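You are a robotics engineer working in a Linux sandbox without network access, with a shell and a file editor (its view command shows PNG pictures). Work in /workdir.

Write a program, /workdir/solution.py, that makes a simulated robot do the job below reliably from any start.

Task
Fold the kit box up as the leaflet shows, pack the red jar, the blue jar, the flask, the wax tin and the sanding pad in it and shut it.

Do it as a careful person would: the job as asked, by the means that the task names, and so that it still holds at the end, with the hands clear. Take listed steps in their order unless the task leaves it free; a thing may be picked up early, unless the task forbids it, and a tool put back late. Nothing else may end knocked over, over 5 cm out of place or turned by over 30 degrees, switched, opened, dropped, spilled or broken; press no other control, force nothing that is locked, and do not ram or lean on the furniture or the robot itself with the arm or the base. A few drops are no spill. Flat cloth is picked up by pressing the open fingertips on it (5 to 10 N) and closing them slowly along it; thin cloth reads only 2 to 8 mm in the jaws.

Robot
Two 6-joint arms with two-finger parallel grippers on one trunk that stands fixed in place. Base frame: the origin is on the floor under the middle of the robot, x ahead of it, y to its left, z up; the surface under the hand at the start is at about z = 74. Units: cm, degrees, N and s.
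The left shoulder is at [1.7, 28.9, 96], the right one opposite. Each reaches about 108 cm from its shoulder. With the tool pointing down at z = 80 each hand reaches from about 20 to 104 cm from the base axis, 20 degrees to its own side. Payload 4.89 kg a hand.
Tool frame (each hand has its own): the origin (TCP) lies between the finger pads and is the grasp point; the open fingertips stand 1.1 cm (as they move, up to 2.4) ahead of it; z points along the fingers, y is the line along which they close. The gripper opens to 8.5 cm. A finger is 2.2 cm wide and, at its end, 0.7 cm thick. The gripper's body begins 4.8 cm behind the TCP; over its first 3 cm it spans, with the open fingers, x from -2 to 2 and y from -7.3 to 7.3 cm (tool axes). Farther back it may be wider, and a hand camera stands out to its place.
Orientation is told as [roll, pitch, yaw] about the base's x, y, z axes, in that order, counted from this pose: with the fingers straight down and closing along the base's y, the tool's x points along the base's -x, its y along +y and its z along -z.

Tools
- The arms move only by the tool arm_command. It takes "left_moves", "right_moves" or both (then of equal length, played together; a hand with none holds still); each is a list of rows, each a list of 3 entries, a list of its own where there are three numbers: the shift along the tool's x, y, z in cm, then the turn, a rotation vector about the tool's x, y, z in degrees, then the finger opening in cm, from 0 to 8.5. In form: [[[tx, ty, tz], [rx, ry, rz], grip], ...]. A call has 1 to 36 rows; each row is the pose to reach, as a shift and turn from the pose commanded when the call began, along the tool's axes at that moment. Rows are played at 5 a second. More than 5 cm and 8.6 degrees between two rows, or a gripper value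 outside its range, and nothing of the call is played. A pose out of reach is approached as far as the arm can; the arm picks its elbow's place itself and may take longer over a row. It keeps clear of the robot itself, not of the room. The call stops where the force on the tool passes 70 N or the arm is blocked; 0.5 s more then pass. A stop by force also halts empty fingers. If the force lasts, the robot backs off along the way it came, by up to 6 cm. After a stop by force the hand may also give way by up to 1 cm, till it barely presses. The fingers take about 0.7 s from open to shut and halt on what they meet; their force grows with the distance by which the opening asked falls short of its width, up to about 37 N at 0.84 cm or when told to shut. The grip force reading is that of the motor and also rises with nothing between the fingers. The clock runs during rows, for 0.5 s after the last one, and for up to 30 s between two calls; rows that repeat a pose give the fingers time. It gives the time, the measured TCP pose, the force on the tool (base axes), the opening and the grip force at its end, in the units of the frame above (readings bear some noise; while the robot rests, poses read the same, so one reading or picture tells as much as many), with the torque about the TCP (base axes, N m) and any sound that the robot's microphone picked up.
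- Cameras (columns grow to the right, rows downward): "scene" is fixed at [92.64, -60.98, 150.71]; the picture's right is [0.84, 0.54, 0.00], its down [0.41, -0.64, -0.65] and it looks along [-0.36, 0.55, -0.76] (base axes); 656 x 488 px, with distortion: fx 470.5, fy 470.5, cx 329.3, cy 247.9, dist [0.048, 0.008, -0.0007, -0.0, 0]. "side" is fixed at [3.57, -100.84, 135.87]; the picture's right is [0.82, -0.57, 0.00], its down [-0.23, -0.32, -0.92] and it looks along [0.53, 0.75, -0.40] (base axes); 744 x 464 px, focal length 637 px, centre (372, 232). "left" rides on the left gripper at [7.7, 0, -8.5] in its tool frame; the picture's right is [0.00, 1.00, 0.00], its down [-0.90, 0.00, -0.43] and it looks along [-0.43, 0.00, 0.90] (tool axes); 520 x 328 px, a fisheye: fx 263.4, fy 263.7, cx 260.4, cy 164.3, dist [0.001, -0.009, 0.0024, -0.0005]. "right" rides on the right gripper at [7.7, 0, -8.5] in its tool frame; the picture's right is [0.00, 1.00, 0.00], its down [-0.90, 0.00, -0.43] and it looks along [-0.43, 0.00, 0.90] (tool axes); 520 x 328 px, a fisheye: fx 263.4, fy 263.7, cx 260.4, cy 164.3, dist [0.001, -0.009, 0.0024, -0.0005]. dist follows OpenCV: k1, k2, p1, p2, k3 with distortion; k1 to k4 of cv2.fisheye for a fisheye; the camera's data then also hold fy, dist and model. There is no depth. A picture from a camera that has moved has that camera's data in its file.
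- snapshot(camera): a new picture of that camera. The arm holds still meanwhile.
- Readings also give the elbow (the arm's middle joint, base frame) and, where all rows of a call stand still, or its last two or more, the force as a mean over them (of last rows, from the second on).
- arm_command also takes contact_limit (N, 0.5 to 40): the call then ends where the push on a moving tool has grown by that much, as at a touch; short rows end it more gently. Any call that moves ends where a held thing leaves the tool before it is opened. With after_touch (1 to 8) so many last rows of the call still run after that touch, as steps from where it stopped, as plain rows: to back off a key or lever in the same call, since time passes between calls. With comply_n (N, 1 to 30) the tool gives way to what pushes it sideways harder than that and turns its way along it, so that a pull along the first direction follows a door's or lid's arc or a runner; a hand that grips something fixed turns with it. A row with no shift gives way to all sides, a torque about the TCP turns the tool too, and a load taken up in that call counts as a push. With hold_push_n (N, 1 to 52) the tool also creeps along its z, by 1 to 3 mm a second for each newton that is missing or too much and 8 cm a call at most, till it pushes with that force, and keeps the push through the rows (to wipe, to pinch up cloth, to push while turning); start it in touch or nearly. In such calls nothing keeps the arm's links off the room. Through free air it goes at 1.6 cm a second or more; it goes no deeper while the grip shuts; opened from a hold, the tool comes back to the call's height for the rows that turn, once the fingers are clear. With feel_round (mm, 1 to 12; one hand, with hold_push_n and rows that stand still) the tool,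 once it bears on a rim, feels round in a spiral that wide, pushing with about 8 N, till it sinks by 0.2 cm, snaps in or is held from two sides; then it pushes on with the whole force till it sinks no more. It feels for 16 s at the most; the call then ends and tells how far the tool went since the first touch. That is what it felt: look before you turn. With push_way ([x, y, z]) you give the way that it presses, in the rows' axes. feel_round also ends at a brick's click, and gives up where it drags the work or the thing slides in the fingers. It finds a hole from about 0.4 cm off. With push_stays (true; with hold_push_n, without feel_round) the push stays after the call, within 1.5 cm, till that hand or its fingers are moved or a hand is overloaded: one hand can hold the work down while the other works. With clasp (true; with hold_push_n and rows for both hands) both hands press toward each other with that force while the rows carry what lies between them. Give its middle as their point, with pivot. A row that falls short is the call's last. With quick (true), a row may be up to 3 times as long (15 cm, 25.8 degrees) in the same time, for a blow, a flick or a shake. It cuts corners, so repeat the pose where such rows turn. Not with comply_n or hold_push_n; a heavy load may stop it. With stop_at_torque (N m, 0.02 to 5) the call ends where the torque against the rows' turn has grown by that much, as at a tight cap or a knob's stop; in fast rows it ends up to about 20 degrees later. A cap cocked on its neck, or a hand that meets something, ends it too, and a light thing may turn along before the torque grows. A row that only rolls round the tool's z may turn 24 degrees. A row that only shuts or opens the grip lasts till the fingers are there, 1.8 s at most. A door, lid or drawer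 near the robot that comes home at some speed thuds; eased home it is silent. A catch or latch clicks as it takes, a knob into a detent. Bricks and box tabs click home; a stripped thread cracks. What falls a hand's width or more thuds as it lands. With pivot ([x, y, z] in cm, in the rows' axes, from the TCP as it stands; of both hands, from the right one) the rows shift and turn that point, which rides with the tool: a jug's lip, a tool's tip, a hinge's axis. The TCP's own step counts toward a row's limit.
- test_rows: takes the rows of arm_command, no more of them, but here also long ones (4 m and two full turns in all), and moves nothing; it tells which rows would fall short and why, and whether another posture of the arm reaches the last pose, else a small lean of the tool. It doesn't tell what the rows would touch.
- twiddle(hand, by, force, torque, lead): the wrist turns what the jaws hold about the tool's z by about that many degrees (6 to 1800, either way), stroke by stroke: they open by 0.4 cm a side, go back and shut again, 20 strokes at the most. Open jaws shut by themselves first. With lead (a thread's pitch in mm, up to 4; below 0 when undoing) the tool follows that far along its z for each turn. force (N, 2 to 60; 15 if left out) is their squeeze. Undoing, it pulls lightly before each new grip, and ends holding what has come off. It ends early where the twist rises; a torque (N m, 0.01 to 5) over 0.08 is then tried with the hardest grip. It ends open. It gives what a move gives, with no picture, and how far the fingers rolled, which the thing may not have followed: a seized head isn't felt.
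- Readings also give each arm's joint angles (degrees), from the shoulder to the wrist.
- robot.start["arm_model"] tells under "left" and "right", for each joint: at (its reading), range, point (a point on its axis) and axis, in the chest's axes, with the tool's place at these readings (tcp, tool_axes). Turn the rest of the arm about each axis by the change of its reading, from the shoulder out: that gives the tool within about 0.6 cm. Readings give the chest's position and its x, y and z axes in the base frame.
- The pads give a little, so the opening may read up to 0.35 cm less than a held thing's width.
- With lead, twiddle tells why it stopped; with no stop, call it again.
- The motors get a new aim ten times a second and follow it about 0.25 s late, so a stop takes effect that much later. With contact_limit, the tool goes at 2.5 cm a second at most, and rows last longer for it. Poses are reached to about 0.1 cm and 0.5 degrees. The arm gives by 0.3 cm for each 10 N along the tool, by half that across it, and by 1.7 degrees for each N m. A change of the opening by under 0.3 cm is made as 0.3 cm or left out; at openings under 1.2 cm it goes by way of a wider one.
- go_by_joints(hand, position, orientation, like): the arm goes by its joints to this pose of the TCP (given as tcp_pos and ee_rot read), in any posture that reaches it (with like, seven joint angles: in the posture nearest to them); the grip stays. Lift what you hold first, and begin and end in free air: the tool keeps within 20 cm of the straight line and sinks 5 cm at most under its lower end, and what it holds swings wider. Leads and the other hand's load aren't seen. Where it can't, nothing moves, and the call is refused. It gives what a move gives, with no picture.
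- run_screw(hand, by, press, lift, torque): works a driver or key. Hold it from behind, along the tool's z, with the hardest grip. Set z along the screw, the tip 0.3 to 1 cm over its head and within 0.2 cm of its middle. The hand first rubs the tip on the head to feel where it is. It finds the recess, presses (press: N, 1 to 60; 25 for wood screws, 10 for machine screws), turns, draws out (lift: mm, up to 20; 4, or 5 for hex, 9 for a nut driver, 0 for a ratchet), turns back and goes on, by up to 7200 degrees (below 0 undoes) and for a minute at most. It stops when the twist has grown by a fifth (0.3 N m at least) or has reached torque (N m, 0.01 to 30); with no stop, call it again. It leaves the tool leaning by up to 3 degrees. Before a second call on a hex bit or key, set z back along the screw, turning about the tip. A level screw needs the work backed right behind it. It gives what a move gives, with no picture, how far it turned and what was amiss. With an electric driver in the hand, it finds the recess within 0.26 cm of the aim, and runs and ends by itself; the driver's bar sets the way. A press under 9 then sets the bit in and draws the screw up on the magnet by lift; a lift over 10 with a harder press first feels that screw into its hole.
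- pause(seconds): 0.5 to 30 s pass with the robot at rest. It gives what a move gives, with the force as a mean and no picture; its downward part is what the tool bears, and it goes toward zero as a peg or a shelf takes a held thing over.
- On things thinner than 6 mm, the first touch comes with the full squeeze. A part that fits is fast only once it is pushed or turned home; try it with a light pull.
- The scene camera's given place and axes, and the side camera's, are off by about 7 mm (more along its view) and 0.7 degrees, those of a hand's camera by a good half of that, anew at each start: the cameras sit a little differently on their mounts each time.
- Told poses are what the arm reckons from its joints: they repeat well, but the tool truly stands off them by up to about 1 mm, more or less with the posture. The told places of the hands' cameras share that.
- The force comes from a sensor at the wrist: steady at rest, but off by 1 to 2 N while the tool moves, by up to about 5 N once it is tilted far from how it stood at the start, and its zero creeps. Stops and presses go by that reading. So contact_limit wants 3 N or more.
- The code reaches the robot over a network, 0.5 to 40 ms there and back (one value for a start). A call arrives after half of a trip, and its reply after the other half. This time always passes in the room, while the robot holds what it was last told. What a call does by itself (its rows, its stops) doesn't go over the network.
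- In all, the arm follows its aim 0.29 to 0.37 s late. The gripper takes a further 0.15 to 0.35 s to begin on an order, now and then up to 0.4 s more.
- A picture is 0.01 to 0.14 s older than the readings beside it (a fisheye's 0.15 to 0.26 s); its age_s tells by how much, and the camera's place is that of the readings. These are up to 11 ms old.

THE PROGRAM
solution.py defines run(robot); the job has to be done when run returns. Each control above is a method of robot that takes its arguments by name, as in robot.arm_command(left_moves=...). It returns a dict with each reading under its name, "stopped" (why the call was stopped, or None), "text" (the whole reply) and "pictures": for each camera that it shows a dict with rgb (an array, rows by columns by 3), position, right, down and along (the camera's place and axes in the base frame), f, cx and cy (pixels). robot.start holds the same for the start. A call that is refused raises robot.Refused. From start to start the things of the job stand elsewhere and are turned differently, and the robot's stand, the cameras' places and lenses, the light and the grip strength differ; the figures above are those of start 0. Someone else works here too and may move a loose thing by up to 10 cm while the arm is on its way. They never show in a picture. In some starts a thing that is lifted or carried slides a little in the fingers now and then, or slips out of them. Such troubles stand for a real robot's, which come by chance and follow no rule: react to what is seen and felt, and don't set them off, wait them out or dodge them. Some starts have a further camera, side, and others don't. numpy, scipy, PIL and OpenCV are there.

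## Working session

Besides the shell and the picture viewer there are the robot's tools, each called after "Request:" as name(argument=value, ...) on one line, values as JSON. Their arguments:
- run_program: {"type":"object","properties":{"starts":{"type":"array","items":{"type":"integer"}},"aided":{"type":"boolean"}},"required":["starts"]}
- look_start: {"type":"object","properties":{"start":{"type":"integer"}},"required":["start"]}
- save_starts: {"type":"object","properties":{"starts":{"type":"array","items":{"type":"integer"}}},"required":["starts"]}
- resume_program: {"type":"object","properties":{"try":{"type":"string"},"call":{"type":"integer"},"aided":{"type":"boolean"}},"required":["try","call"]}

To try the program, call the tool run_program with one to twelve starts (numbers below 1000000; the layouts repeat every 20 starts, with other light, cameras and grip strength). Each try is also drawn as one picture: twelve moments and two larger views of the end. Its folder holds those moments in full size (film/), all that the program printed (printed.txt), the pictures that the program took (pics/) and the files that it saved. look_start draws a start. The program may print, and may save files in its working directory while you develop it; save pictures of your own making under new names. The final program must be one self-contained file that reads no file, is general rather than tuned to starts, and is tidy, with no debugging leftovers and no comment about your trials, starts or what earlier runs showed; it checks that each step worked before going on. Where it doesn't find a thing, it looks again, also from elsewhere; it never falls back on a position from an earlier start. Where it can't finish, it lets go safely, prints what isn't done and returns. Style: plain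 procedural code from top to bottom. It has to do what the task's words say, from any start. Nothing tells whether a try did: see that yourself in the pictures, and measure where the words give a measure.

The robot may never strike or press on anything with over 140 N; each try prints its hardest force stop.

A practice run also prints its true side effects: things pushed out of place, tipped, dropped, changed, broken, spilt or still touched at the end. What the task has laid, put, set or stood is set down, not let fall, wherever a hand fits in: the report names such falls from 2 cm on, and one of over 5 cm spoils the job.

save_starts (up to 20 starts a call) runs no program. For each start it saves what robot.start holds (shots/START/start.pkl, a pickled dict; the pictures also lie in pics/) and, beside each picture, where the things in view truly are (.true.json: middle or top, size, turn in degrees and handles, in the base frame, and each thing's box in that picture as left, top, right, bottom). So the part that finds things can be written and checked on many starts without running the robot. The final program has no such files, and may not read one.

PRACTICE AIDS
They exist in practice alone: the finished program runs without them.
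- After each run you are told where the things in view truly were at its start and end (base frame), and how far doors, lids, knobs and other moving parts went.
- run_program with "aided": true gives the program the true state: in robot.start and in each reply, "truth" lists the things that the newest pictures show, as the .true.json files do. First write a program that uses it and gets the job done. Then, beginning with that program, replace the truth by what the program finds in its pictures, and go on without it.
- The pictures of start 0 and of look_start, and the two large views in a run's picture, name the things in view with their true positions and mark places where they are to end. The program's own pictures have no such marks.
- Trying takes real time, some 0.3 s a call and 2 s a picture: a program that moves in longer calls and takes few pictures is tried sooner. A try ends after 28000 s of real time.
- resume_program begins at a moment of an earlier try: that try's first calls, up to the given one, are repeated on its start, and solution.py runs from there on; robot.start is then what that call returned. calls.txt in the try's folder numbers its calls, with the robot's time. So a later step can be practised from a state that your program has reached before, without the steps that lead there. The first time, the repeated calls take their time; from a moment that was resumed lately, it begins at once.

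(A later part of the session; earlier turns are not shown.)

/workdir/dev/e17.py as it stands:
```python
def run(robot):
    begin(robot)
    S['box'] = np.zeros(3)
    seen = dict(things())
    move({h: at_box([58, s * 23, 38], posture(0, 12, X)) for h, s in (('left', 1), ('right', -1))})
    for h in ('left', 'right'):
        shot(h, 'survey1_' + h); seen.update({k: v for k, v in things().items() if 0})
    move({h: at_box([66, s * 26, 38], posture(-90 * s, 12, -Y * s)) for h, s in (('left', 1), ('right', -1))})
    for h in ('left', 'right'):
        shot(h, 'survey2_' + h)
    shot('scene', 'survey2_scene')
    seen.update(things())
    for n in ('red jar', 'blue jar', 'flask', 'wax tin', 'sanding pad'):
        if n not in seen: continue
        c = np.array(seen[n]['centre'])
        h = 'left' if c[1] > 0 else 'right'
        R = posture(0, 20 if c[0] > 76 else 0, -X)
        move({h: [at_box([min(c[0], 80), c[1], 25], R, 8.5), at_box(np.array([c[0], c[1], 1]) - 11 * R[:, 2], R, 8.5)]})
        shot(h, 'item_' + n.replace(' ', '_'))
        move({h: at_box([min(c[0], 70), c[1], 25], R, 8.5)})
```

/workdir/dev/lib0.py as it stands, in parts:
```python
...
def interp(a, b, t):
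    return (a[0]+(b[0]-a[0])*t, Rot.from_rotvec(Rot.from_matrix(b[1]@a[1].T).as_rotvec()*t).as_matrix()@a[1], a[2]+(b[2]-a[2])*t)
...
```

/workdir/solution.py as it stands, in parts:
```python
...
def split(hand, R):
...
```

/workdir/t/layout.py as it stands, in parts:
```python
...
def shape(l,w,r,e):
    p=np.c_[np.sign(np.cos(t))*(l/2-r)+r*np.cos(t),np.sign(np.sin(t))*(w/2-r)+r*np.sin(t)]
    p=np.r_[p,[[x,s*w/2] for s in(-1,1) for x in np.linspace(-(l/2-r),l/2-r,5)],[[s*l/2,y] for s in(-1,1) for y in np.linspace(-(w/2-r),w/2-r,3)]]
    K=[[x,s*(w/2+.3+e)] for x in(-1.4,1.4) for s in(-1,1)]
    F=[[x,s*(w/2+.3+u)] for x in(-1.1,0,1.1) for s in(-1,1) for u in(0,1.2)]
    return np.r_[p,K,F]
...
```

```bash
cd /workdir
cat > src/1_motion.py <<'E'
"""Folds the kit box, packs five things in it and shuts it.

Lengths are in cm and angles in degrees. The box frame has its origin under the middle of the base, y toward
the lid and z up. The program works with the lid on the robot's left; where the blank lies the other way round,
all readings and commands are mirrored, so that LID_HAND is always the hand on the lid's side.
"""
import re

import cv2
import numpy as np
from scipy import ndimage
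from scipy.spatial.transform import Rotation

X, Y, Z = np.eye(3)
DOWN = np.diag([-1.0, 1.0, -1.0])
TABLE = 74.0
LID_HAND, FRONT_HAND = HANDS = 'left', 'right'
SIDE = {LID_HAND: 1, FRONT_HAND: -1}
OPEN = 8.5
REACH = 90.0
S = {}


class Trouble(Exception):
    """A step did not go as it should."""


# ---------------------------------------------------------------- geometry

def sin(degrees):
    return np.sin(np.radians(degrees))


def cos(degrees):
    return np.cos(np.radians(degrees))


def wrap(degrees, period=360):
    return (degrees + period / 2) % period - period / 2


def turn(axis, degrees):
    return Rotation.from_rotvec(np.radians(degrees) * np.asarray(axis, float)).as_matrix()


def placed(points, pose):
    """Flat points (n, 2) in the room, for one pose (x, y, yaw) or for many."""
    pose = np.asarray(pose, float)[..., None, :]
    c, s = cos(pose[..., 2]), sin(pose[..., 2])
    x, y = points[..., 0], points[..., 1]
    return np.stack([c * x - s * y, s * x + c * y], -1) + pose[..., :2]


def seen_from(points, pose):
    """The reverse of placed."""
    pose = np.asarray(pose, float)
    return placed(points - pose[..., None, :2], pose * [0, 0, -1])


def in_room(points, box=None):
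    x, y, yaw = S['box'] if box is None else box
    return np.asarray(points, float) @ turn(Z, yaw).T + [x, y, TABLE]


def in_box(points):
    return (np.asarray(points, float) - in_room([0, 0, 0])) @ turn(Z, S['box'][2])


def box_way(direction):
    return turn(Z, S['box'][2]) @ np.asarray(direction, float)


def posture(yaw, lean=0.0, toward=Y):
    """Tool axes: fingers down and turned by yaw, then the hand leant toward a side."""
    return turn(np.cross(Z, toward), lean) @ turn(Z, yaw) @ DOWN


def tip_length(gap):
    return float(np.interp(gap, [0, 2, 3, 4, 5, 6, 7, 8.5], [2.4, 2.38, 2.32, 2.22, 2.07, 1.87, 1.62, 1.1]))


def at(point, axes, gap=0.0):
    """The hand pose (TCP, axes, opening) that has the middle of the fingertips at a point of the room."""
    return np.asarray(point, float) - axes[:, 2] * tip_length(gap), axes, gap


def at_box(point, axes, gap=0.0):
    return at(in_room(point), turn(Z, S['box'][2]) @ axes, gap)


def shifted(pose, by):
    return pose[0] + by, pose[1], pose[2]


def with_gap(pose, gap):
    """The same fingertip place with another opening."""
    return at(pose[0] + pose[1][:, 2] * tip_length(pose[2]), pose[1], gap)


def stretch(hand, wrist):
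    """How far the wrist (..., 3) is from the arm's root."""
    return np.linalg.norm(wrist - [6, 42 * SIDE[hand], 96], axis=-1)


def wrist_of(pose):
    return pose[0] - 24.2 * pose[1][:, 2]


# ---------------------------------------------------------------- readings and moves

def real(hand):
    return hand if S['flip'][1] > 0 else HANDS[1 - HANDS.index(hand)]


def reading(hand, name):
    return S['reply'][real(hand) + '_' + name]


def force(hand):
    return np.array(reading(hand, 'ft_force')) * S['flip']


def measured(hand):
    axes = Rotation.from_euler('xyz', reading(hand, 'ee_rot'), degrees=True).as_matrix() @ DOWN
    return np.array(reading(hand, 'tcp_pos')) * S['flip'], axes * np.outer(S['flip'], S['flip'])


def tip_of(hand):
    place, axes = measured(hand)
    return place + axes[:, 2] * tip_length(reading(hand, 'finger_gap'))


def take_poses():
    for hand in HANDS:
        S[hand] = (*measured(hand), float(np.clip(reading(hand, 'finger_gap'), 0, OPEN)))


def note(reply):
    S['reply'] = reply
    S['clicks'] += sum(line.count('click') for line in reply['text'].split('\n') if line.startswith('heard'))


def rest(seconds):
    note(S['robot'].pause(seconds=seconds))


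def lean_and_yaw(hand, axes):
    """Tool axes as a lean (rotation vector) and a yaw that is counted within the wrist's range."""
    across = np.cross(Z, -axes[:, 2])
    size = np.linalg.norm(across)
    lean = across / max(size, 1e-9) * np.arctan2(size, -axes[2, 2])
    flat = Rotation.from_rotvec(-lean).as_matrix() @ axes @ DOWN
    middle = -40 * SIDE[hand]
    return lean, wrap(np.degrees(np.arctan2(flat[1, 0], flat[0, 0])) - middle) + middle


def between(hand, a, b, share):
    (lean_a, yaw_a), (lean_b, yaw_b) = lean_and_yaw(hand, a[1]), lean_and_yaw(hand, b[1])
    axes = Rotation.from_rotvec(lean_a + (lean_b - lean_a) * share).as_matrix() @ posture(yaw_a + (yaw_b - yaw_a) * share)
    return a[0] + (b[0] - a[0]) * share, axes, a[2] + (b[2] - a[2]) * share


def rows_needed(hand, a, b, cm, deg):
    (lean_a, yaw_a), (lean_b, yaw_b) = lean_and_yaw(hand, a[1]), lean_and_yaw(hand, b[1])
    angle = np.degrees(np.linalg.norm(lean_b - lean_a)) + abs(yaw_b - yaw_a)
    return max(1, int(np.ceil(max(np.linalg.norm(b[0] - a[0]) / cm, angle / deg) - 1e-6)))


def cut_into_rows(paths, cm, deg):
    rows = {hand: [S[hand]] for hand in paths}
    for i in range(max(len(path) for path in paths.values())):
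        legs = {hand: (rows[hand][-1], path[min(i, len(path) - 1)]) for hand, path in paths.items()}
        count = max(rows_needed(hand, *leg, cm, deg) for hand, leg in legs.items())
        for hand, leg in legs.items():
            rows[hand] += [between(hand, *leg, (j + 1) / count) for j in range(count)]
    return {hand: path[1:] for hand, path in rows.items()}


def play(rows, options):
    """One arm_command; afterwards S[hand] is the pose from which the next rows count."""
    flip, call = S['flip'], dict(options)
    for hand, path in rows.items():
        place, axes, _ = S[hand]
        call[real(hand) + '_moves'] = [
            [(axes.T @ (p - place) * flip).tolist(),
             (np.degrees(Rotation.from_matrix(axes.T @ a).as_rotvec()) * flip * flip[1]).tolist(),
             float(np.clip(gap, 0, OPEN))] for p, a, gap in path]
        if 'hold_push_n' in options:
            call['push_way'] = (axes.T @ -Z * flip).tolist()
    note(S['robot'].arm_command(**call))
    stopped = S['reply']['stopped']
    for hand, path in rows.items():
        S[hand] = path[-1]
        place, axes = measured(hand)
        astray = np.linalg.norm(place - S[hand][0]) > 0.13 or np.linalg.norm(axes - S[hand][1]) > 0.025
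        free = np.linalg.norm(force(hand)) < 3.5
        if stopped or 'hold_push_n' in options or (free and astray):
            gap = float(np.clip(reading(hand, 'finger_gap'), 0, OPEN)) if stopped and hand not in S['held'] else S[hand][2]
            S[hand] = place - (0 if free else 0.03) * force(hand), axes, gap
    return stopped


def move(paths, cm=4.5, deg=8.3, **options):
    """Takes each hand through its poses. Tells whether a touch, or the loss of a held thing, ended the move."""
    paths = {hand: path if isinstance(path, list) else [path] for hand, path in paths.items()}
    for _ in range(30):
        rows = cut_into_rows(paths, cm, deg)
        stopped = play({hand: path[:36] for hand, path in rows.items()}, options)
        done = 36
        if stopped and 'left the tool' in stopped:
            if any(hand in S['held'] for hand in paths):
                return True
            row = re.search(r'row (\d+)', stopped)
            done = int(row.group(1)) - 1 if row else 0
        elif stopped and 'contact_limit' in options and 'changed' in stopped:
            return True
        elif stopped:
            raise Trouble('the arm met something: ' + stopped)
        paths = {hand: path[done:] for hand, path in rows.items()}
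        if not any(paths.values()):
            return False
    raise Trouble('a move did not come to its end')


def lower(hand, pose, height):
    """Goes above a pose, then down to it, feeling for anything in the way."""
    move({hand: shifted(pose, Z * height)})
    if move({hand: pose}, cm=1.0, contact_limit=12):
        move({hand: shifted(pose, Z * height)})
        raise Trouble('something is in the way of the fingers')


def press(hands, newtons, stay=True):
    move({hand: [S[hand]] * 7 for hand in hands}, hold_push_n=newtons, **({'push_stays': True} if stay else {}))
    if any(force(hand)[2] < 0.5 * newtons for hand in hands):
        raise Trouble('the fingers found nothing to press on')


def lift(hand, height):
    """Raises the fingertips to at least this height over the table."""
    rise = TABLE + height - tip_of(hand)[2]
    if rise > 0:
        move({hand: shifted(S[hand], Z * (rise + 0.03 * max(force(hand)[2], 0)))})


E
cat > src/2_box_sight.py <<'E'
# ---------------------------------------------------------------- the box as a model

HALF = 0.15
NEAR, FAR = -1, 1
END = {NEAR: 'near ', FAR: 'far '}


def strip(y0, half0, y1, half1):
    return [(-half0, y0), (half0, y0), (half1, y1), (-half1, y1)]


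def box_model():
    """Hinges as name: (parent, point, way out), and convex pieces of card as (name, corners), all lying flat."""
    hinges = {'front wall': ('base', -8.16 * Y, -Y), 'wall top': ('front wall', -13.68 * Y, -Y),
              'inner wall': ('wall top', -14.35 * Y, -Y), 'back wall': ('base', 8.16 * Y, Y),
              'lid': ('back wall', 13.65 * Y, Y), 'flap': ('lid', 28.96 * Y, Y)}
    pieces = [('base', strip(-8.16, 9.65, 8.16, 9.65)), ('front wall', strip(-8.16, 9.75, -13.68, 9.75)),
              ('wall top', strip(-13.68, 9.45, -14.35, 9.45)), ('inner wall', strip(-14.35, 9.38, -19.55, 9.12)),
              ('back wall', strip(8.16, 9.75, 13.65, 9.75)), ('lid', strip(13.65, 9.22, 28.96, 9.22)),
              ('flap', strip(28.96, 8.7, 33.58, 7.6))]
    ear = np.array([(10, 7.82), (15, 7.82), (15, 11.8), (14, 13.77), (10, 13.77)])
    wing = np.array([(9.22, 14.3), (10.3, 14.45), (11.6, 15.55), (12.8, 17.25), (13.88, 19.4), (13.88, 26.4), (9.22, 28.35)])
    for sx, end in END.items():
        hinges[end + 'side'] = 'base', 9.65 * sx * X, sx * X
        hinges[end + 'front ear'] = end + 'side', -7.82 * Y, -Y
        hinges[end + 'back ear'] = end + 'side', 7.82 * Y, Y
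        hinges[end + 'wing'] = 'lid', 9.22 * sx * X, sx * X
        pieces += [(end + 'side', np.array([(9.65, -7.82), (15.2, -7.82), (15.2, 7.82), (9.65, 7.82)]) * [sx, 1]),
                   (end + 'front ear', ear * [sx, -1]), (end + 'back ear', ear * [sx, 1]), (end + 'wing', wing * [sx, 1]),
                   ('inner wall', np.add(strip(-19.55, 1.65, -19.87, 1.65), [5.35 * sx, 0]))]
    return hinges, [(name, np.array(corners, float)) for name, corners in pieces]


def piece_sides(corners):
    """For each side of a convex piece: its start, its run and its outward normal."""
    runs = np.roll(corners, -1, 0) - corners
    normals = runs[:, ::-1] * [1, -1] / np.linalg.norm(runs, axis=1)[:, None]
    return corners, runs, normals * np.sign(((corners - corners.mean(0)) * normals).sum(1))[:, None]


def beyond_piece(corners, points):
    """About how far flat points lie outside a piece; below 0 inside it."""
    starts, _, normals = piece_sides(corners)
    return (points @ normals.T - (starts * normals).sum(1)).max(-1)


def model_tables():
    """Each piece as a slab of planes, points along the edges of its faces, and points spread over it."""
    slabs, edges, spread = [], [], []
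    grid = np.stack(np.meshgrid(np.arange(-16, 16, 0.5), np.arange(-20, 34, 0.5)), -1).reshape(-1, 2) + 0.1
    for name, corners in PIECES:
        index = PANELS.index(name)
        starts, runs, normals = piece_sides(corners)
        joined = np.min([beyond_piece(other, starts + runs / 2 + 0.05 * normals) for _, other in PIECES], 0) < 0
        slabs.append((index, np.vstack([np.c_[normals, 0 * joined], Z, -Z]),
                      np.r_[(starts * normals).sum(1), 2 * HALF, 0], np.r_[joined, True, True]))
        for start, run in zip(starts, runs):
            length = np.linalg.norm(run)
            for s in np.arange(0.5, length - 0.4, 0.7):
                edges += [(index, *(start + run * s / length), z, *(run / length), 0) for z in (0, 2 * HALF)]
        spread += [(index, *point, HALF) for point in grid[beyond_piece(corners, grid) < 0]]
    return slabs, np.array(edges), np.array(spread)


HINGES, PIECES = box_model()
PANELS = ['base', *HINGES]
SLABS, EDGES, SPREAD = model_tables()


def panel_frames(box, folds):
    """For each panel the rotation and the shift that take its flat coordinates to the room."""
    frames = {'base': (turn(Z, box[2]), np.array([box[0], box[1], TABLE]))}
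    for name, (parent, point, out) in HINGES.items():
        axes, shift = frames[parent]
        fold, pivot = turn(np.cross(out, Z), folds[name]), point + HALF * Z
        frames[name] = axes @ fold, axes @ (pivot - fold @ pivot) + shift
    return [np.array(part) for part in zip(*frames.values())]


def on_panels(frames, table, along=0.0):
    """Rows of EDGES or SPREAD as points of the room."""
    index = table[:, 0].astype(int)
    points = table[:, 1:4] + (along * table[:, 4:7] if along else 0)
    return np.einsum('nij,nj->ni', frames[0][index], points) + frames[1][index]


def shows_white(frames, eye, rays):
    """Whether each ray meets a white face of the card first, not a brown cut edge or the table."""
    nearest, white = np.full(len(rays), np.inf), np.zeros(len(rays), bool)
    for index, normals, offsets, is_white in SLABS:
        planes = normals @ frames[0][index].T
        rate = rays @ planes.T + 1e-12
        distance = (offsets - planes @ (eye - frames[1][index])) / rate
        entries = np.where(rate < 0, distance, -np.inf)
        entry = entries.max(1)
        hit = (entry < np.where(rate > 0, distance, np.inf).min(1)) & (entry > 0) & (entry < nearest)
        nearest[hit], white[hit] = entry[hit], is_white[entries.argmax(1)[hit]]
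    return white


# ---------------------------------------------------------------- pictures

def camera_of(picture, mount=None):
    """Place and axes of a picture's camera, corrected for the way it truly sits on its mount."""
    mount = S['mount'][picture['camera']] if mount is None else mount
    axes = np.array([picture['right'], picture['down'], picture['along']]) * S['flip']
    return picture['position'] * S['flip'] + mount[:3] @ axes, turn(mount[3:], 1) @ axes


def fisheye(picture, angle):
    return angle * (1 + sum(k * angle ** (2 * i + 2) for i, k in enumerate(picture['dist'][:4])))


def project(picture, points, mount=None):
    eye, axes = camera_of(picture, mount)
    local = (points - eye) @ axes.T
    radius = np.maximum(np.hypot(local[..., 0], local[..., 1]), 1e-9)
    scale = fisheye(picture, np.minimum(np.arctan2(radius, local[..., 2]), 1.5)) / radius
    return local[..., :2] * scale[..., None] * [picture['f'], picture['fy']] + [picture['cx'], picture['cy']]


def unproject(picture, pixel, height):
    """The point at this height over the table that a pixel shows."""
    eye, axes = camera_of(picture)
    flat = (pixel - np.array([picture['cx'], picture['cy']])) / [picture['f'], picture['fy']]
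    radius, angles = max(np.linalg.norm(flat), 1e-9), np.linspace(0, 1.5, 300)
    angle = np.interp(radius, fisheye(picture, angles), angles)
    ray = np.r_[flat / radius * np.sin(angle), np.cos(angle)] @ axes
    return eye + ray * (TABLE + height - eye[2]) / min(ray[2], -0.05)


def sample(image, pixels):
    """The image between its pixels; not a number outside it."""
    return ndimage.map_coordinates(image, [pixels[..., 1], pixels[..., 0]], order=1, cval=np.nan)


def hue(rgb):
    """Warmth (red over blue) and greenness, both free of brightness."""
    red, green, blue = np.moveaxis(np.log(rgb + 4.0), -1, 0)
    return red - blue, green - (red + blue) / 2


def wood_colour(picture):
    """The bench's colour in a view from high up: the warmer part of what lies at its level under the hands."""
    grid = np.stack(np.meshgrid(np.arange(45, 85), np.arange(-50, 50), [TABLE]), -1).reshape(-1, 3)
    rgb = np.stack([sample(picture['smooth'][..., i], project(picture, grid)) for i in range(3)], -1)
    rgb = rgb[np.nan_to_num(rgb[:, 1]) > 0.6 * np.nanmedian(rgb[:, 1])]
    warmth = hue(rgb)[0]
    return np.median(rgb[(warmth > np.percentile(warmth, 65)) & (warmth < np.percentile(warmth, 95))], 0)


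def develop(picture):
    """Adds a map that is 0 on wood and rises on white card, and leaves the black hands out of it."""
    rgb = picture['rgb'].astype(np.float32)
    picture['smooth'] = cv2.GaussianBlur(rgb, (0, 0), 1.2)
    if picture['camera'] not in S['wood']:
        S['wood'][picture['camera']] = wood_colour(picture)
    wood = S['wood'][picture['camera']]
    grey = picture['smooth'].mean(2)
    picture['grey'] = grey / np.percentile(grey, 65)
    black = ndimage.binary_opening(picture['grey'] < 0.3, np.ones((5, 5)))
    picture['black'] = ndimage.binary_dilation(black, iterations=4)
    card = cv2.GaussianBlur(rgb[..., 2] - 0.9 * rgb[..., 0] * wood[2] / wood[0], (0, 0), 0.8)
    picture['card'] = np.where(picture['black'], np.nan, card / np.percentile(card, 95))
    return picture


def photograph(*hands):
    rest(0.6)
    return [develop(dict(S['robot'].snapshot(camera=real(hand))['pictures'][real(hand)], camera=real(hand))) for hand in hands]


# ---------------------------------------------------------------- fitting the model to pictures

def visible_edges(picture, frames, edges):
    """The edge points that should show white on one side only, their pixels, and the way to the other side."""
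    eye, _ = camera_of(picture)
    points, ahead = on_panels(frames, edges), on_panels(frames, edges, 0.1)
    across = np.cross(points - eye, ahead - points)
    across *= 0.1 / np.maximum(np.linalg.norm(across, axis=1), 1e-9)[:, None]
    white = shows_white(frames, eye, np.vstack([points + across, points - across]) - eye).reshape(2, -1)
    pixels = project(picture, points)
    run = project(picture, ahead) - pixels
    normals = run[:, ::-1] * [1, -1] / np.maximum(np.linalg.norm(run, axis=1), 1e-9)[:, None]
    outward = np.sign(((project(picture, points + across) - pixels) * normals).sum(1)) * np.where(white[0], -1, 1)
    keep = (white[0] != white[1]) & (np.linalg.norm(run, axis=1) > 0.15) & np.isfinite(sample(picture['card'], pixels))
    return edges[keep], pixels[keep], (normals * outward[:, None])[keep]


def steps_across(picture, pixels, normals, radius):
    """Offsets along each normal, and how much the card map drops at each of them."""
    offsets = np.arange(-radius - 1.5, radius + 1.6, 0.5)
    line = pixels[:, None] + offsets[:, None] * normals[:, None]
    level = sum(sample(picture['card'], line + s * (normals[:, ::-1] * [1, -1])[:, None]) for s in (-2, 0, 2)) / 3
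    return offsets[3:-3], np.nan_to_num(level[:, :-6] - level[:, 6:])


def match_edges(picture, frames, radius):
    """The model's edge points for which an edge is found nearby, where that is, and how many were looked for."""
    edges, pixels, normals = visible_edges(picture, frames, EDGES)
    offsets, drop = steps_across(picture, pixels, normals, radius)
    best = (drop * np.exp(-0.5 * (offsets / (1.3 * radius)) ** 2)).argmax(1).clip(1, len(offsets) - 2)
    before, peak, after = (drop[np.arange(len(drop)), best + k] for k in (-1, 0, 1))
    fine = 0.5 * (before - after) / np.minimum(before - 2 * peak + after, -1e-6)
    good = (peak > 0.1) & (np.abs(fine) < 1.5)
    found = pixels + (offsets[best] + 0.5 * fine)[:, None] * normals
    return edges[good], found[good], normals[good], len(edges)


def fit_box(pictures, radii=(10, 6, 3, 3), calibrate=False):
    """Refines the box's place and folds, or else its place and the cameras' mounts. Gives the share of edges that fit."""
    def unpack(values):
        if calibrate:
            return values[:3], S['fold'], dict(zip(HANDS, values[3:].reshape(2, 6)))
        return values[:3], dict(zip(HINGES, values[3:])), S['mount']

    def misses(values):
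        box, folds, mounts = unpack(values)
        frames = panel_frames(box, folds)
        return np.concatenate([((project(picture, on_panels(frames, edges), mounts[picture['camera']]) - found) * normals).sum(1)
                               for picture, (edges, found, normals, _) in zip(pictures, matches)])

    if calibrate:
        values = np.r_[S['box'], S['mount']['left'], S['mount']['right']]
        expected, spread = np.r_[S['box'], np.zeros(12)], np.r_[3, 3, 6, np.full(12, 0.4)]
    else:
        values = np.r_[S['box'], [S['fold'][name] for name in HINGES]]
        expected, spread = values.copy(), np.r_[1, 1, 2, [3.0 if S['fold'][name] else 0.01 for name in HINGES]]
    for radius in radii:
        matches = [match_edges(picture, panel_frames(S['box'], S['fold']), radius) for picture in pictures]
        miss = misses(values)
        slope = np.stack([(misses(values + 0.01 * step) - miss) / 0.01 for step in np.eye(len(values))], 1)
        change = np.zeros(len(values))
        for scale in np.geomspace(radius / 2, max(0.6, radius / 6), 6):
            weighted = slope.T / (1 + ((miss + slope @ change) / scale) ** 2)
            change = np.linalg.solve(weighted @ slope + np.diag(spread ** -2.0), (expected - values) / spread ** 2 - weighted @ miss)
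        values = values + change
        S['box'], S['fold'], S['mount'] = unpack(values)
    return (np.abs(misses(values)) < 1.5).sum() / max(60, sum(match[3] for match in matches))


def fold_evidence(pictures, folds, names):
    """How well these panels, folded so, agree with the edges in the pictures and keep off bare wood."""
    frames, indices, total = panel_frames(S['box'], folds), [PANELS.index(name) for name in names], 0.0
    for picture in pictures:
        _, pixels, normals = visible_edges(picture, frames, EDGES[np.isin(EDGES[:, 0], indices)])
        total += (np.clip(steps_across(picture, pixels, normals, 1.5)[1].max(1) / 0.2, 0, 1) - 0.4).sum()
        inside = project(picture, on_panels(frames, SPREAD[np.isin(SPREAD[:, 0], indices)]))
        total -= 0.1 * (sample(picture['woody'], inside) > 0.5).sum()
    return total


def find_fold(pictures, name, low, high, riders=()):
    angles = np.arange(low, high, 2.0) + 0.01
    scores = [fold_evidence(pictures, {**S['fold'], name: angle}, [name, *riders]) for angle in angles]
    S['fold'][name] = angles[np.argmax(ndimage.gaussian_filter1d(scores, 0.7))]


E
cat > t/common.py <<'E'
import pickle, glob, sys, time, numpy as np, cv2
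np.set_printoptions(precision=2, suppress=True, linewidth=200)
for f in sorted(glob.glob('/workdir/src/*.py')): exec(compile(open(f).read(), f, 'exec'))
def fresh():
    S.clear(); S.update(flip=np.ones(3), mount={h: np.zeros(6) for h in HANDS}, wood={}, white={}, fold=dict.fromkeys(HINGES, 0.0), held={}, clicks=0, items={}, packed=set())
def load36(s):
    out = {}
    for n in ('survey1_left', 'survey1_right', 'survey2_left', 'survey2_right', 'item_red_jar', 'item_blue_jar', 'item_flask', 'item_wax_tin', 'item_sanding_pad'):
        p, t = pickle.load(open(f'/workdir/runs/036_start{s}/{n}.pkl', 'rb'))
        out[n] = develop(dict(p, camera='right' if any(k in n for k in ('right', 'jar', 'flask')) else 'left'))
    truth = {x['name']: x for x in pickle.load(open(f'/workdir/runs/036_start{s}/survey2_scene.pkl', 'rb'))[1]}
    return out, truth
E
cat > t/t1.py <<'E'
exec(open('/workdir/t/common.py').read())
ims=[]
for s in (0,5,7,9,11,13,17,19):
    fresh(); P,T=load36(s); b=np.r_[T['kit box']['centre'][:2],T['kit box']['yaw']]
    S['box']=b+[.7,-.7,2]; t=time.time()
    q=fit_box(list(P.values())[:4],calibrate=True)
    print(s,round(q,2),S['box']-b,S['mount']['left'],S['mount']['right'],round(time.time()-t,1))
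    fr=panel_frames(S['box'],S['fold'])
    for n,p in P.items():
        px=project(p,on_panels(fr,SPREAD)); c=np.stack([sample(p['smooth'][...,i],px) for i in range(3)],-1); c=c[np.isfinite(sample(p['card'],px))]
        w=np.median(c,0)
        if s in (0,9): print('   ',n,len(c),w,np.array(hue(w)),'wood',wood_colour(p),np.array(hue(wood_colour(p)))-hue(w))
    if s in (0,9,11): ims.append(np.hstack([np.nan_to_num(P[n]['card'],nan=-.3) for n in ('survey1_left','survey2_right','item_red_jar','item_sanding_pad')]))
cv2.imwrite('/tmp/o.png',np.clip((np.vstack(ims)+.3)*180,0,255).astype(np.uint8))
E
python3 t/t1.py
```

```text
0 0.85 [-0.08  0.06 -0.22] [ 0.15 -0.67 -0.65  0.85 -0.09 -0.01] [-0.09  0.18 -0.07  0.97  0.41 -0.44] 0.2
    survey1_left 5202 [171.13 178.26 182.25] [-0.06  0.01] wood [118.88 112.14 102.06] [0.21 0.01]
    survey1_right 4653 [160.37 154.19 151.73] [ 0.05 -0.01] wood [112.95  98.44  86.35] [0.2  0.01]
    survey2_left 2764 [147.83 153.67 156.86] [-0.06  0.01] wood [106.54 100.77  91.37] [0.21 0.01]
    survey2_right 2728 [163.48 157.3  155.13] [ 0.05 -0.01] wood [119.45 104.05  91.17] [0.21 0.01]
    item_red_jar 3516 [170.36 163.99 161.65] [ 0.05 -0.01] wood [118.96 103.33  89.61] [0.22 0.01]
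    item_blue_jar 2756 [163.52 157.19 155.02] [ 0.05 -0.01] wood [106.24  92.33  80.36] [0.22 0.01]
    item_flask 2557 [164.49 158.25 156.06] [ 0.05 -0.01] wood [106.64  93.03  81.42] [0.21 0.01]
    item_wax_tin 3577 [146.76 152.87 156.42] [-0.06  0.01] wood [99.57 93.76 84.54] [0.22 0.01]
    item_sanding_pad 2309 [172.81 180.28 184.57] [-0.06  0.01] wood [117.04 110.91 101.08] [0.21 0.01]
5 0.78 [ 0.19  0.04 -0.37] [ 0.45  0.36  0.32 -0.19 -0.02  0.49] [0.36 0.32 0.28 0.51 0.2  0.64] 0.2
7 0.89 [-0.13 -0.06 -0.43] [-0.2  -0.44 -0.98  0.79  0.06  0.01] [ 0.04 -0.16  0.05  0.98  0.26 -0.18] 0.3
9 0.72 [-0.05  0.18  0.49] [ 0.14 -0.44  0.91  0.09 -0.06  0.14] [ 0.32  0.18  0.87  0.53  0.   -0.39] 0.2
    survey1_left 5397 [193.08 198.65 198.7 ] [-0.03  0.01] wood [136.02 127.05 113.07] [0.21 0.01]
    survey1_right 5335 [162.82 169.94 172.73] [-0.06  0.01] wood [115.87 110.1  100.29] [0.2  0.01]
    survey2_left 2223 [171.02 175.64 175.16] [-0.02  0.01] wood [121.36 112.87  99.77] [0.21 0.01]
    survey2_right 2918 [177.58 185.34 188.55] [-0.06  0.01] wood [141.73 135.82 124.07] [0.19 0.01]
    item_red_jar 666 [196.47 204.7  208.52] [-0.06  0.01] wood [107.32 101.13  90.44] [0.22 0.01]
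    item_blue_jar 0 [nan nan nan] [nan nan] wood [nan nan nan] [nan nan]
    item_flask 1074 [163.06 169.67 171.45] [-0.05  0.01] wood [124.31 117.39 105.47] [0.21 0.01]
    item_wax_tin 2569 [178.71 183.98 183.96] [-0.03  0.01] wood [120.72 111.93  98.23] [0.23 0.01]
    item_sanding_pad 864 [196.68 202.4  202.6 ] [-0.03  0.01] wood [127.25 118.02 103.6 ] [0.23 0.01]
11 0.81 [0.22 0.15 0.16] [-0.07  0.05 -0.07 -0.3   0.08 -0.01] [ 0.06  0.13 -0.08  0.19 -0.19  0.11] 0.2
13 0.79 [-0.12 -0.01  0.29] [ 0.08 -0.19 -0.89  0.48  0.29 -0.53] [-0.1   0.4   0.29  0.44  0.65 -0.1 ] 0.2
17 0.75 [-0.1   0.27  0.67] [ 0.03 -0.01 -0.07  0.75  0.44  0.49] [-0.13  0.    0.19  0.62  0.03  0.43] 0.2
19 0.85 [-0.02  0.07 -0.16] [ 0.26 -0.06 -0.01 -0.14  0.35  0.08] [ 0.    0.28 -0.12  0.16  0.17 -0.01] 0.2
numpy/_core/fromnumeric.py:3860: RuntimeWarning: Mean of empty slice.
  return _methods._mean(a, axis=axis, dtype=dtype,
numpy/_core/_methods.py:136: RuntimeWarning: invalid value encountered in divide
  ret = um.true_divide(
```

View /tmp/o.png

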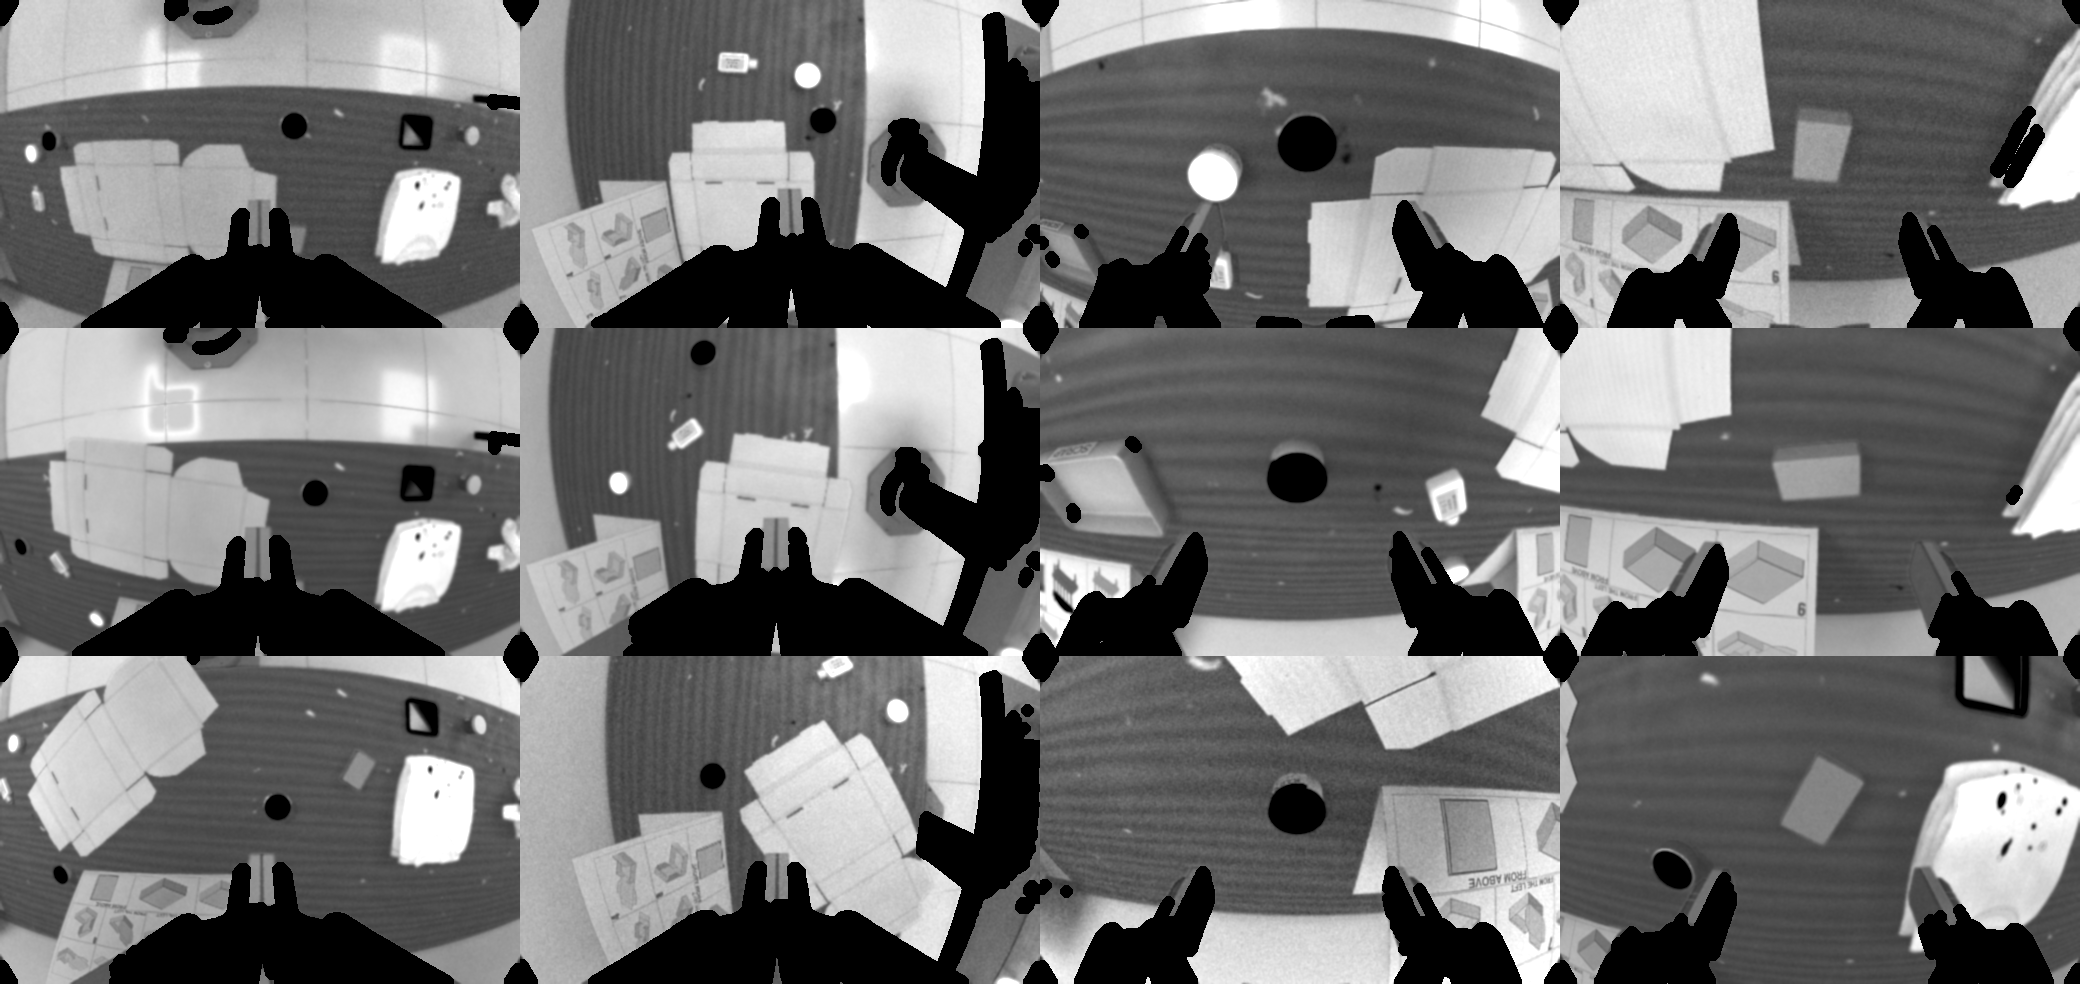

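```bash
cd /workdir; cat > t/t2.py <<'E'
exec(open('/workdir/t/common.py').read())
from collections import defaultdict
V=defaultdict(list); crops=defaultdict(list)
for s in (0,5,7,9,11,13,17,19):
    fresh(); P,T=load36(s); S['box']=np.r_[T['kit box']['centre'][:2],T['kit box']['yaw']]
    fit_box(list(P.values())[:4],calibrate=True)
    for n in ('red jar','blue jar','flask','wax tin','sanding pad'):
        if n not in T: continue
        p=P['item_'+n.replace(' ','_')]; t=T[n]; pose=np.r_[t['centre'][:2],t['yaw']]
        g=np.stack(np.meshgrid(np.arange(-5,5,.05),np.arange(4,-4,-.05)),-1); W=np.dstack([placed(g.reshape(-1,2),pose).reshape(g.shape),np.full(g.shape[:2],74+t['size'][2])])
        px=project(p,W).astype(np.float32); crops[n].append(cv2.remap(p['rgb'][...,::-1].copy(),px[...,0],px[...,1],cv2.INTER_CUBIC))
        wd=np.array(hue(S['wood'][p['camera']]))
        for tag,pt,h in [(n,(0,0) if n!='wax tin' else (0,1.6),t['size'][2])]+([('cap',(2.9,0),1.8),('body',(-3.3,0),2.2)] if n=='flask' else []):
            q=project(p,np.r_[placed(np.array([pt],float),pose)[0],74+h]).round().astype(int); c=p['smooth'][q[1],q[0]]
            V[tag].append(np.r_[np.array(hue(c))-wd+[.21,.01],c.mean()/np.percentile(p['smooth'].mean(2),90)])
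for k,v in V.items(): print(k,np.min(v,0),np.max(v,0))
cv2.imwrite('/tmp/o.png',np.vstack([np.hstack(c+[c[0]*0]*(8-len(c))) for c in crops.values()]))
E
python3 t/t2.py
```

```text
red jar [ 0.97 -0.46  0.38] [ 1.04 -0.42  0.48]
blue jar [-0.79  0.03  0.51] [-0.71  0.04  0.68]
flask [0.04 0.   0.83] [0.08 0.02 1.22]
cap [-0.53  0.06  0.41] [-0.06  0.21  0.62]
body [-0.09 -0.01  0.6 ] [0.21 0.01 1.24]
wax tin [0.75 0.25 0.84] [0.81 0.27 1.06]
sanding pad [-0.14 -0.03  0.43] [-0.1  -0.02  0.69]
```

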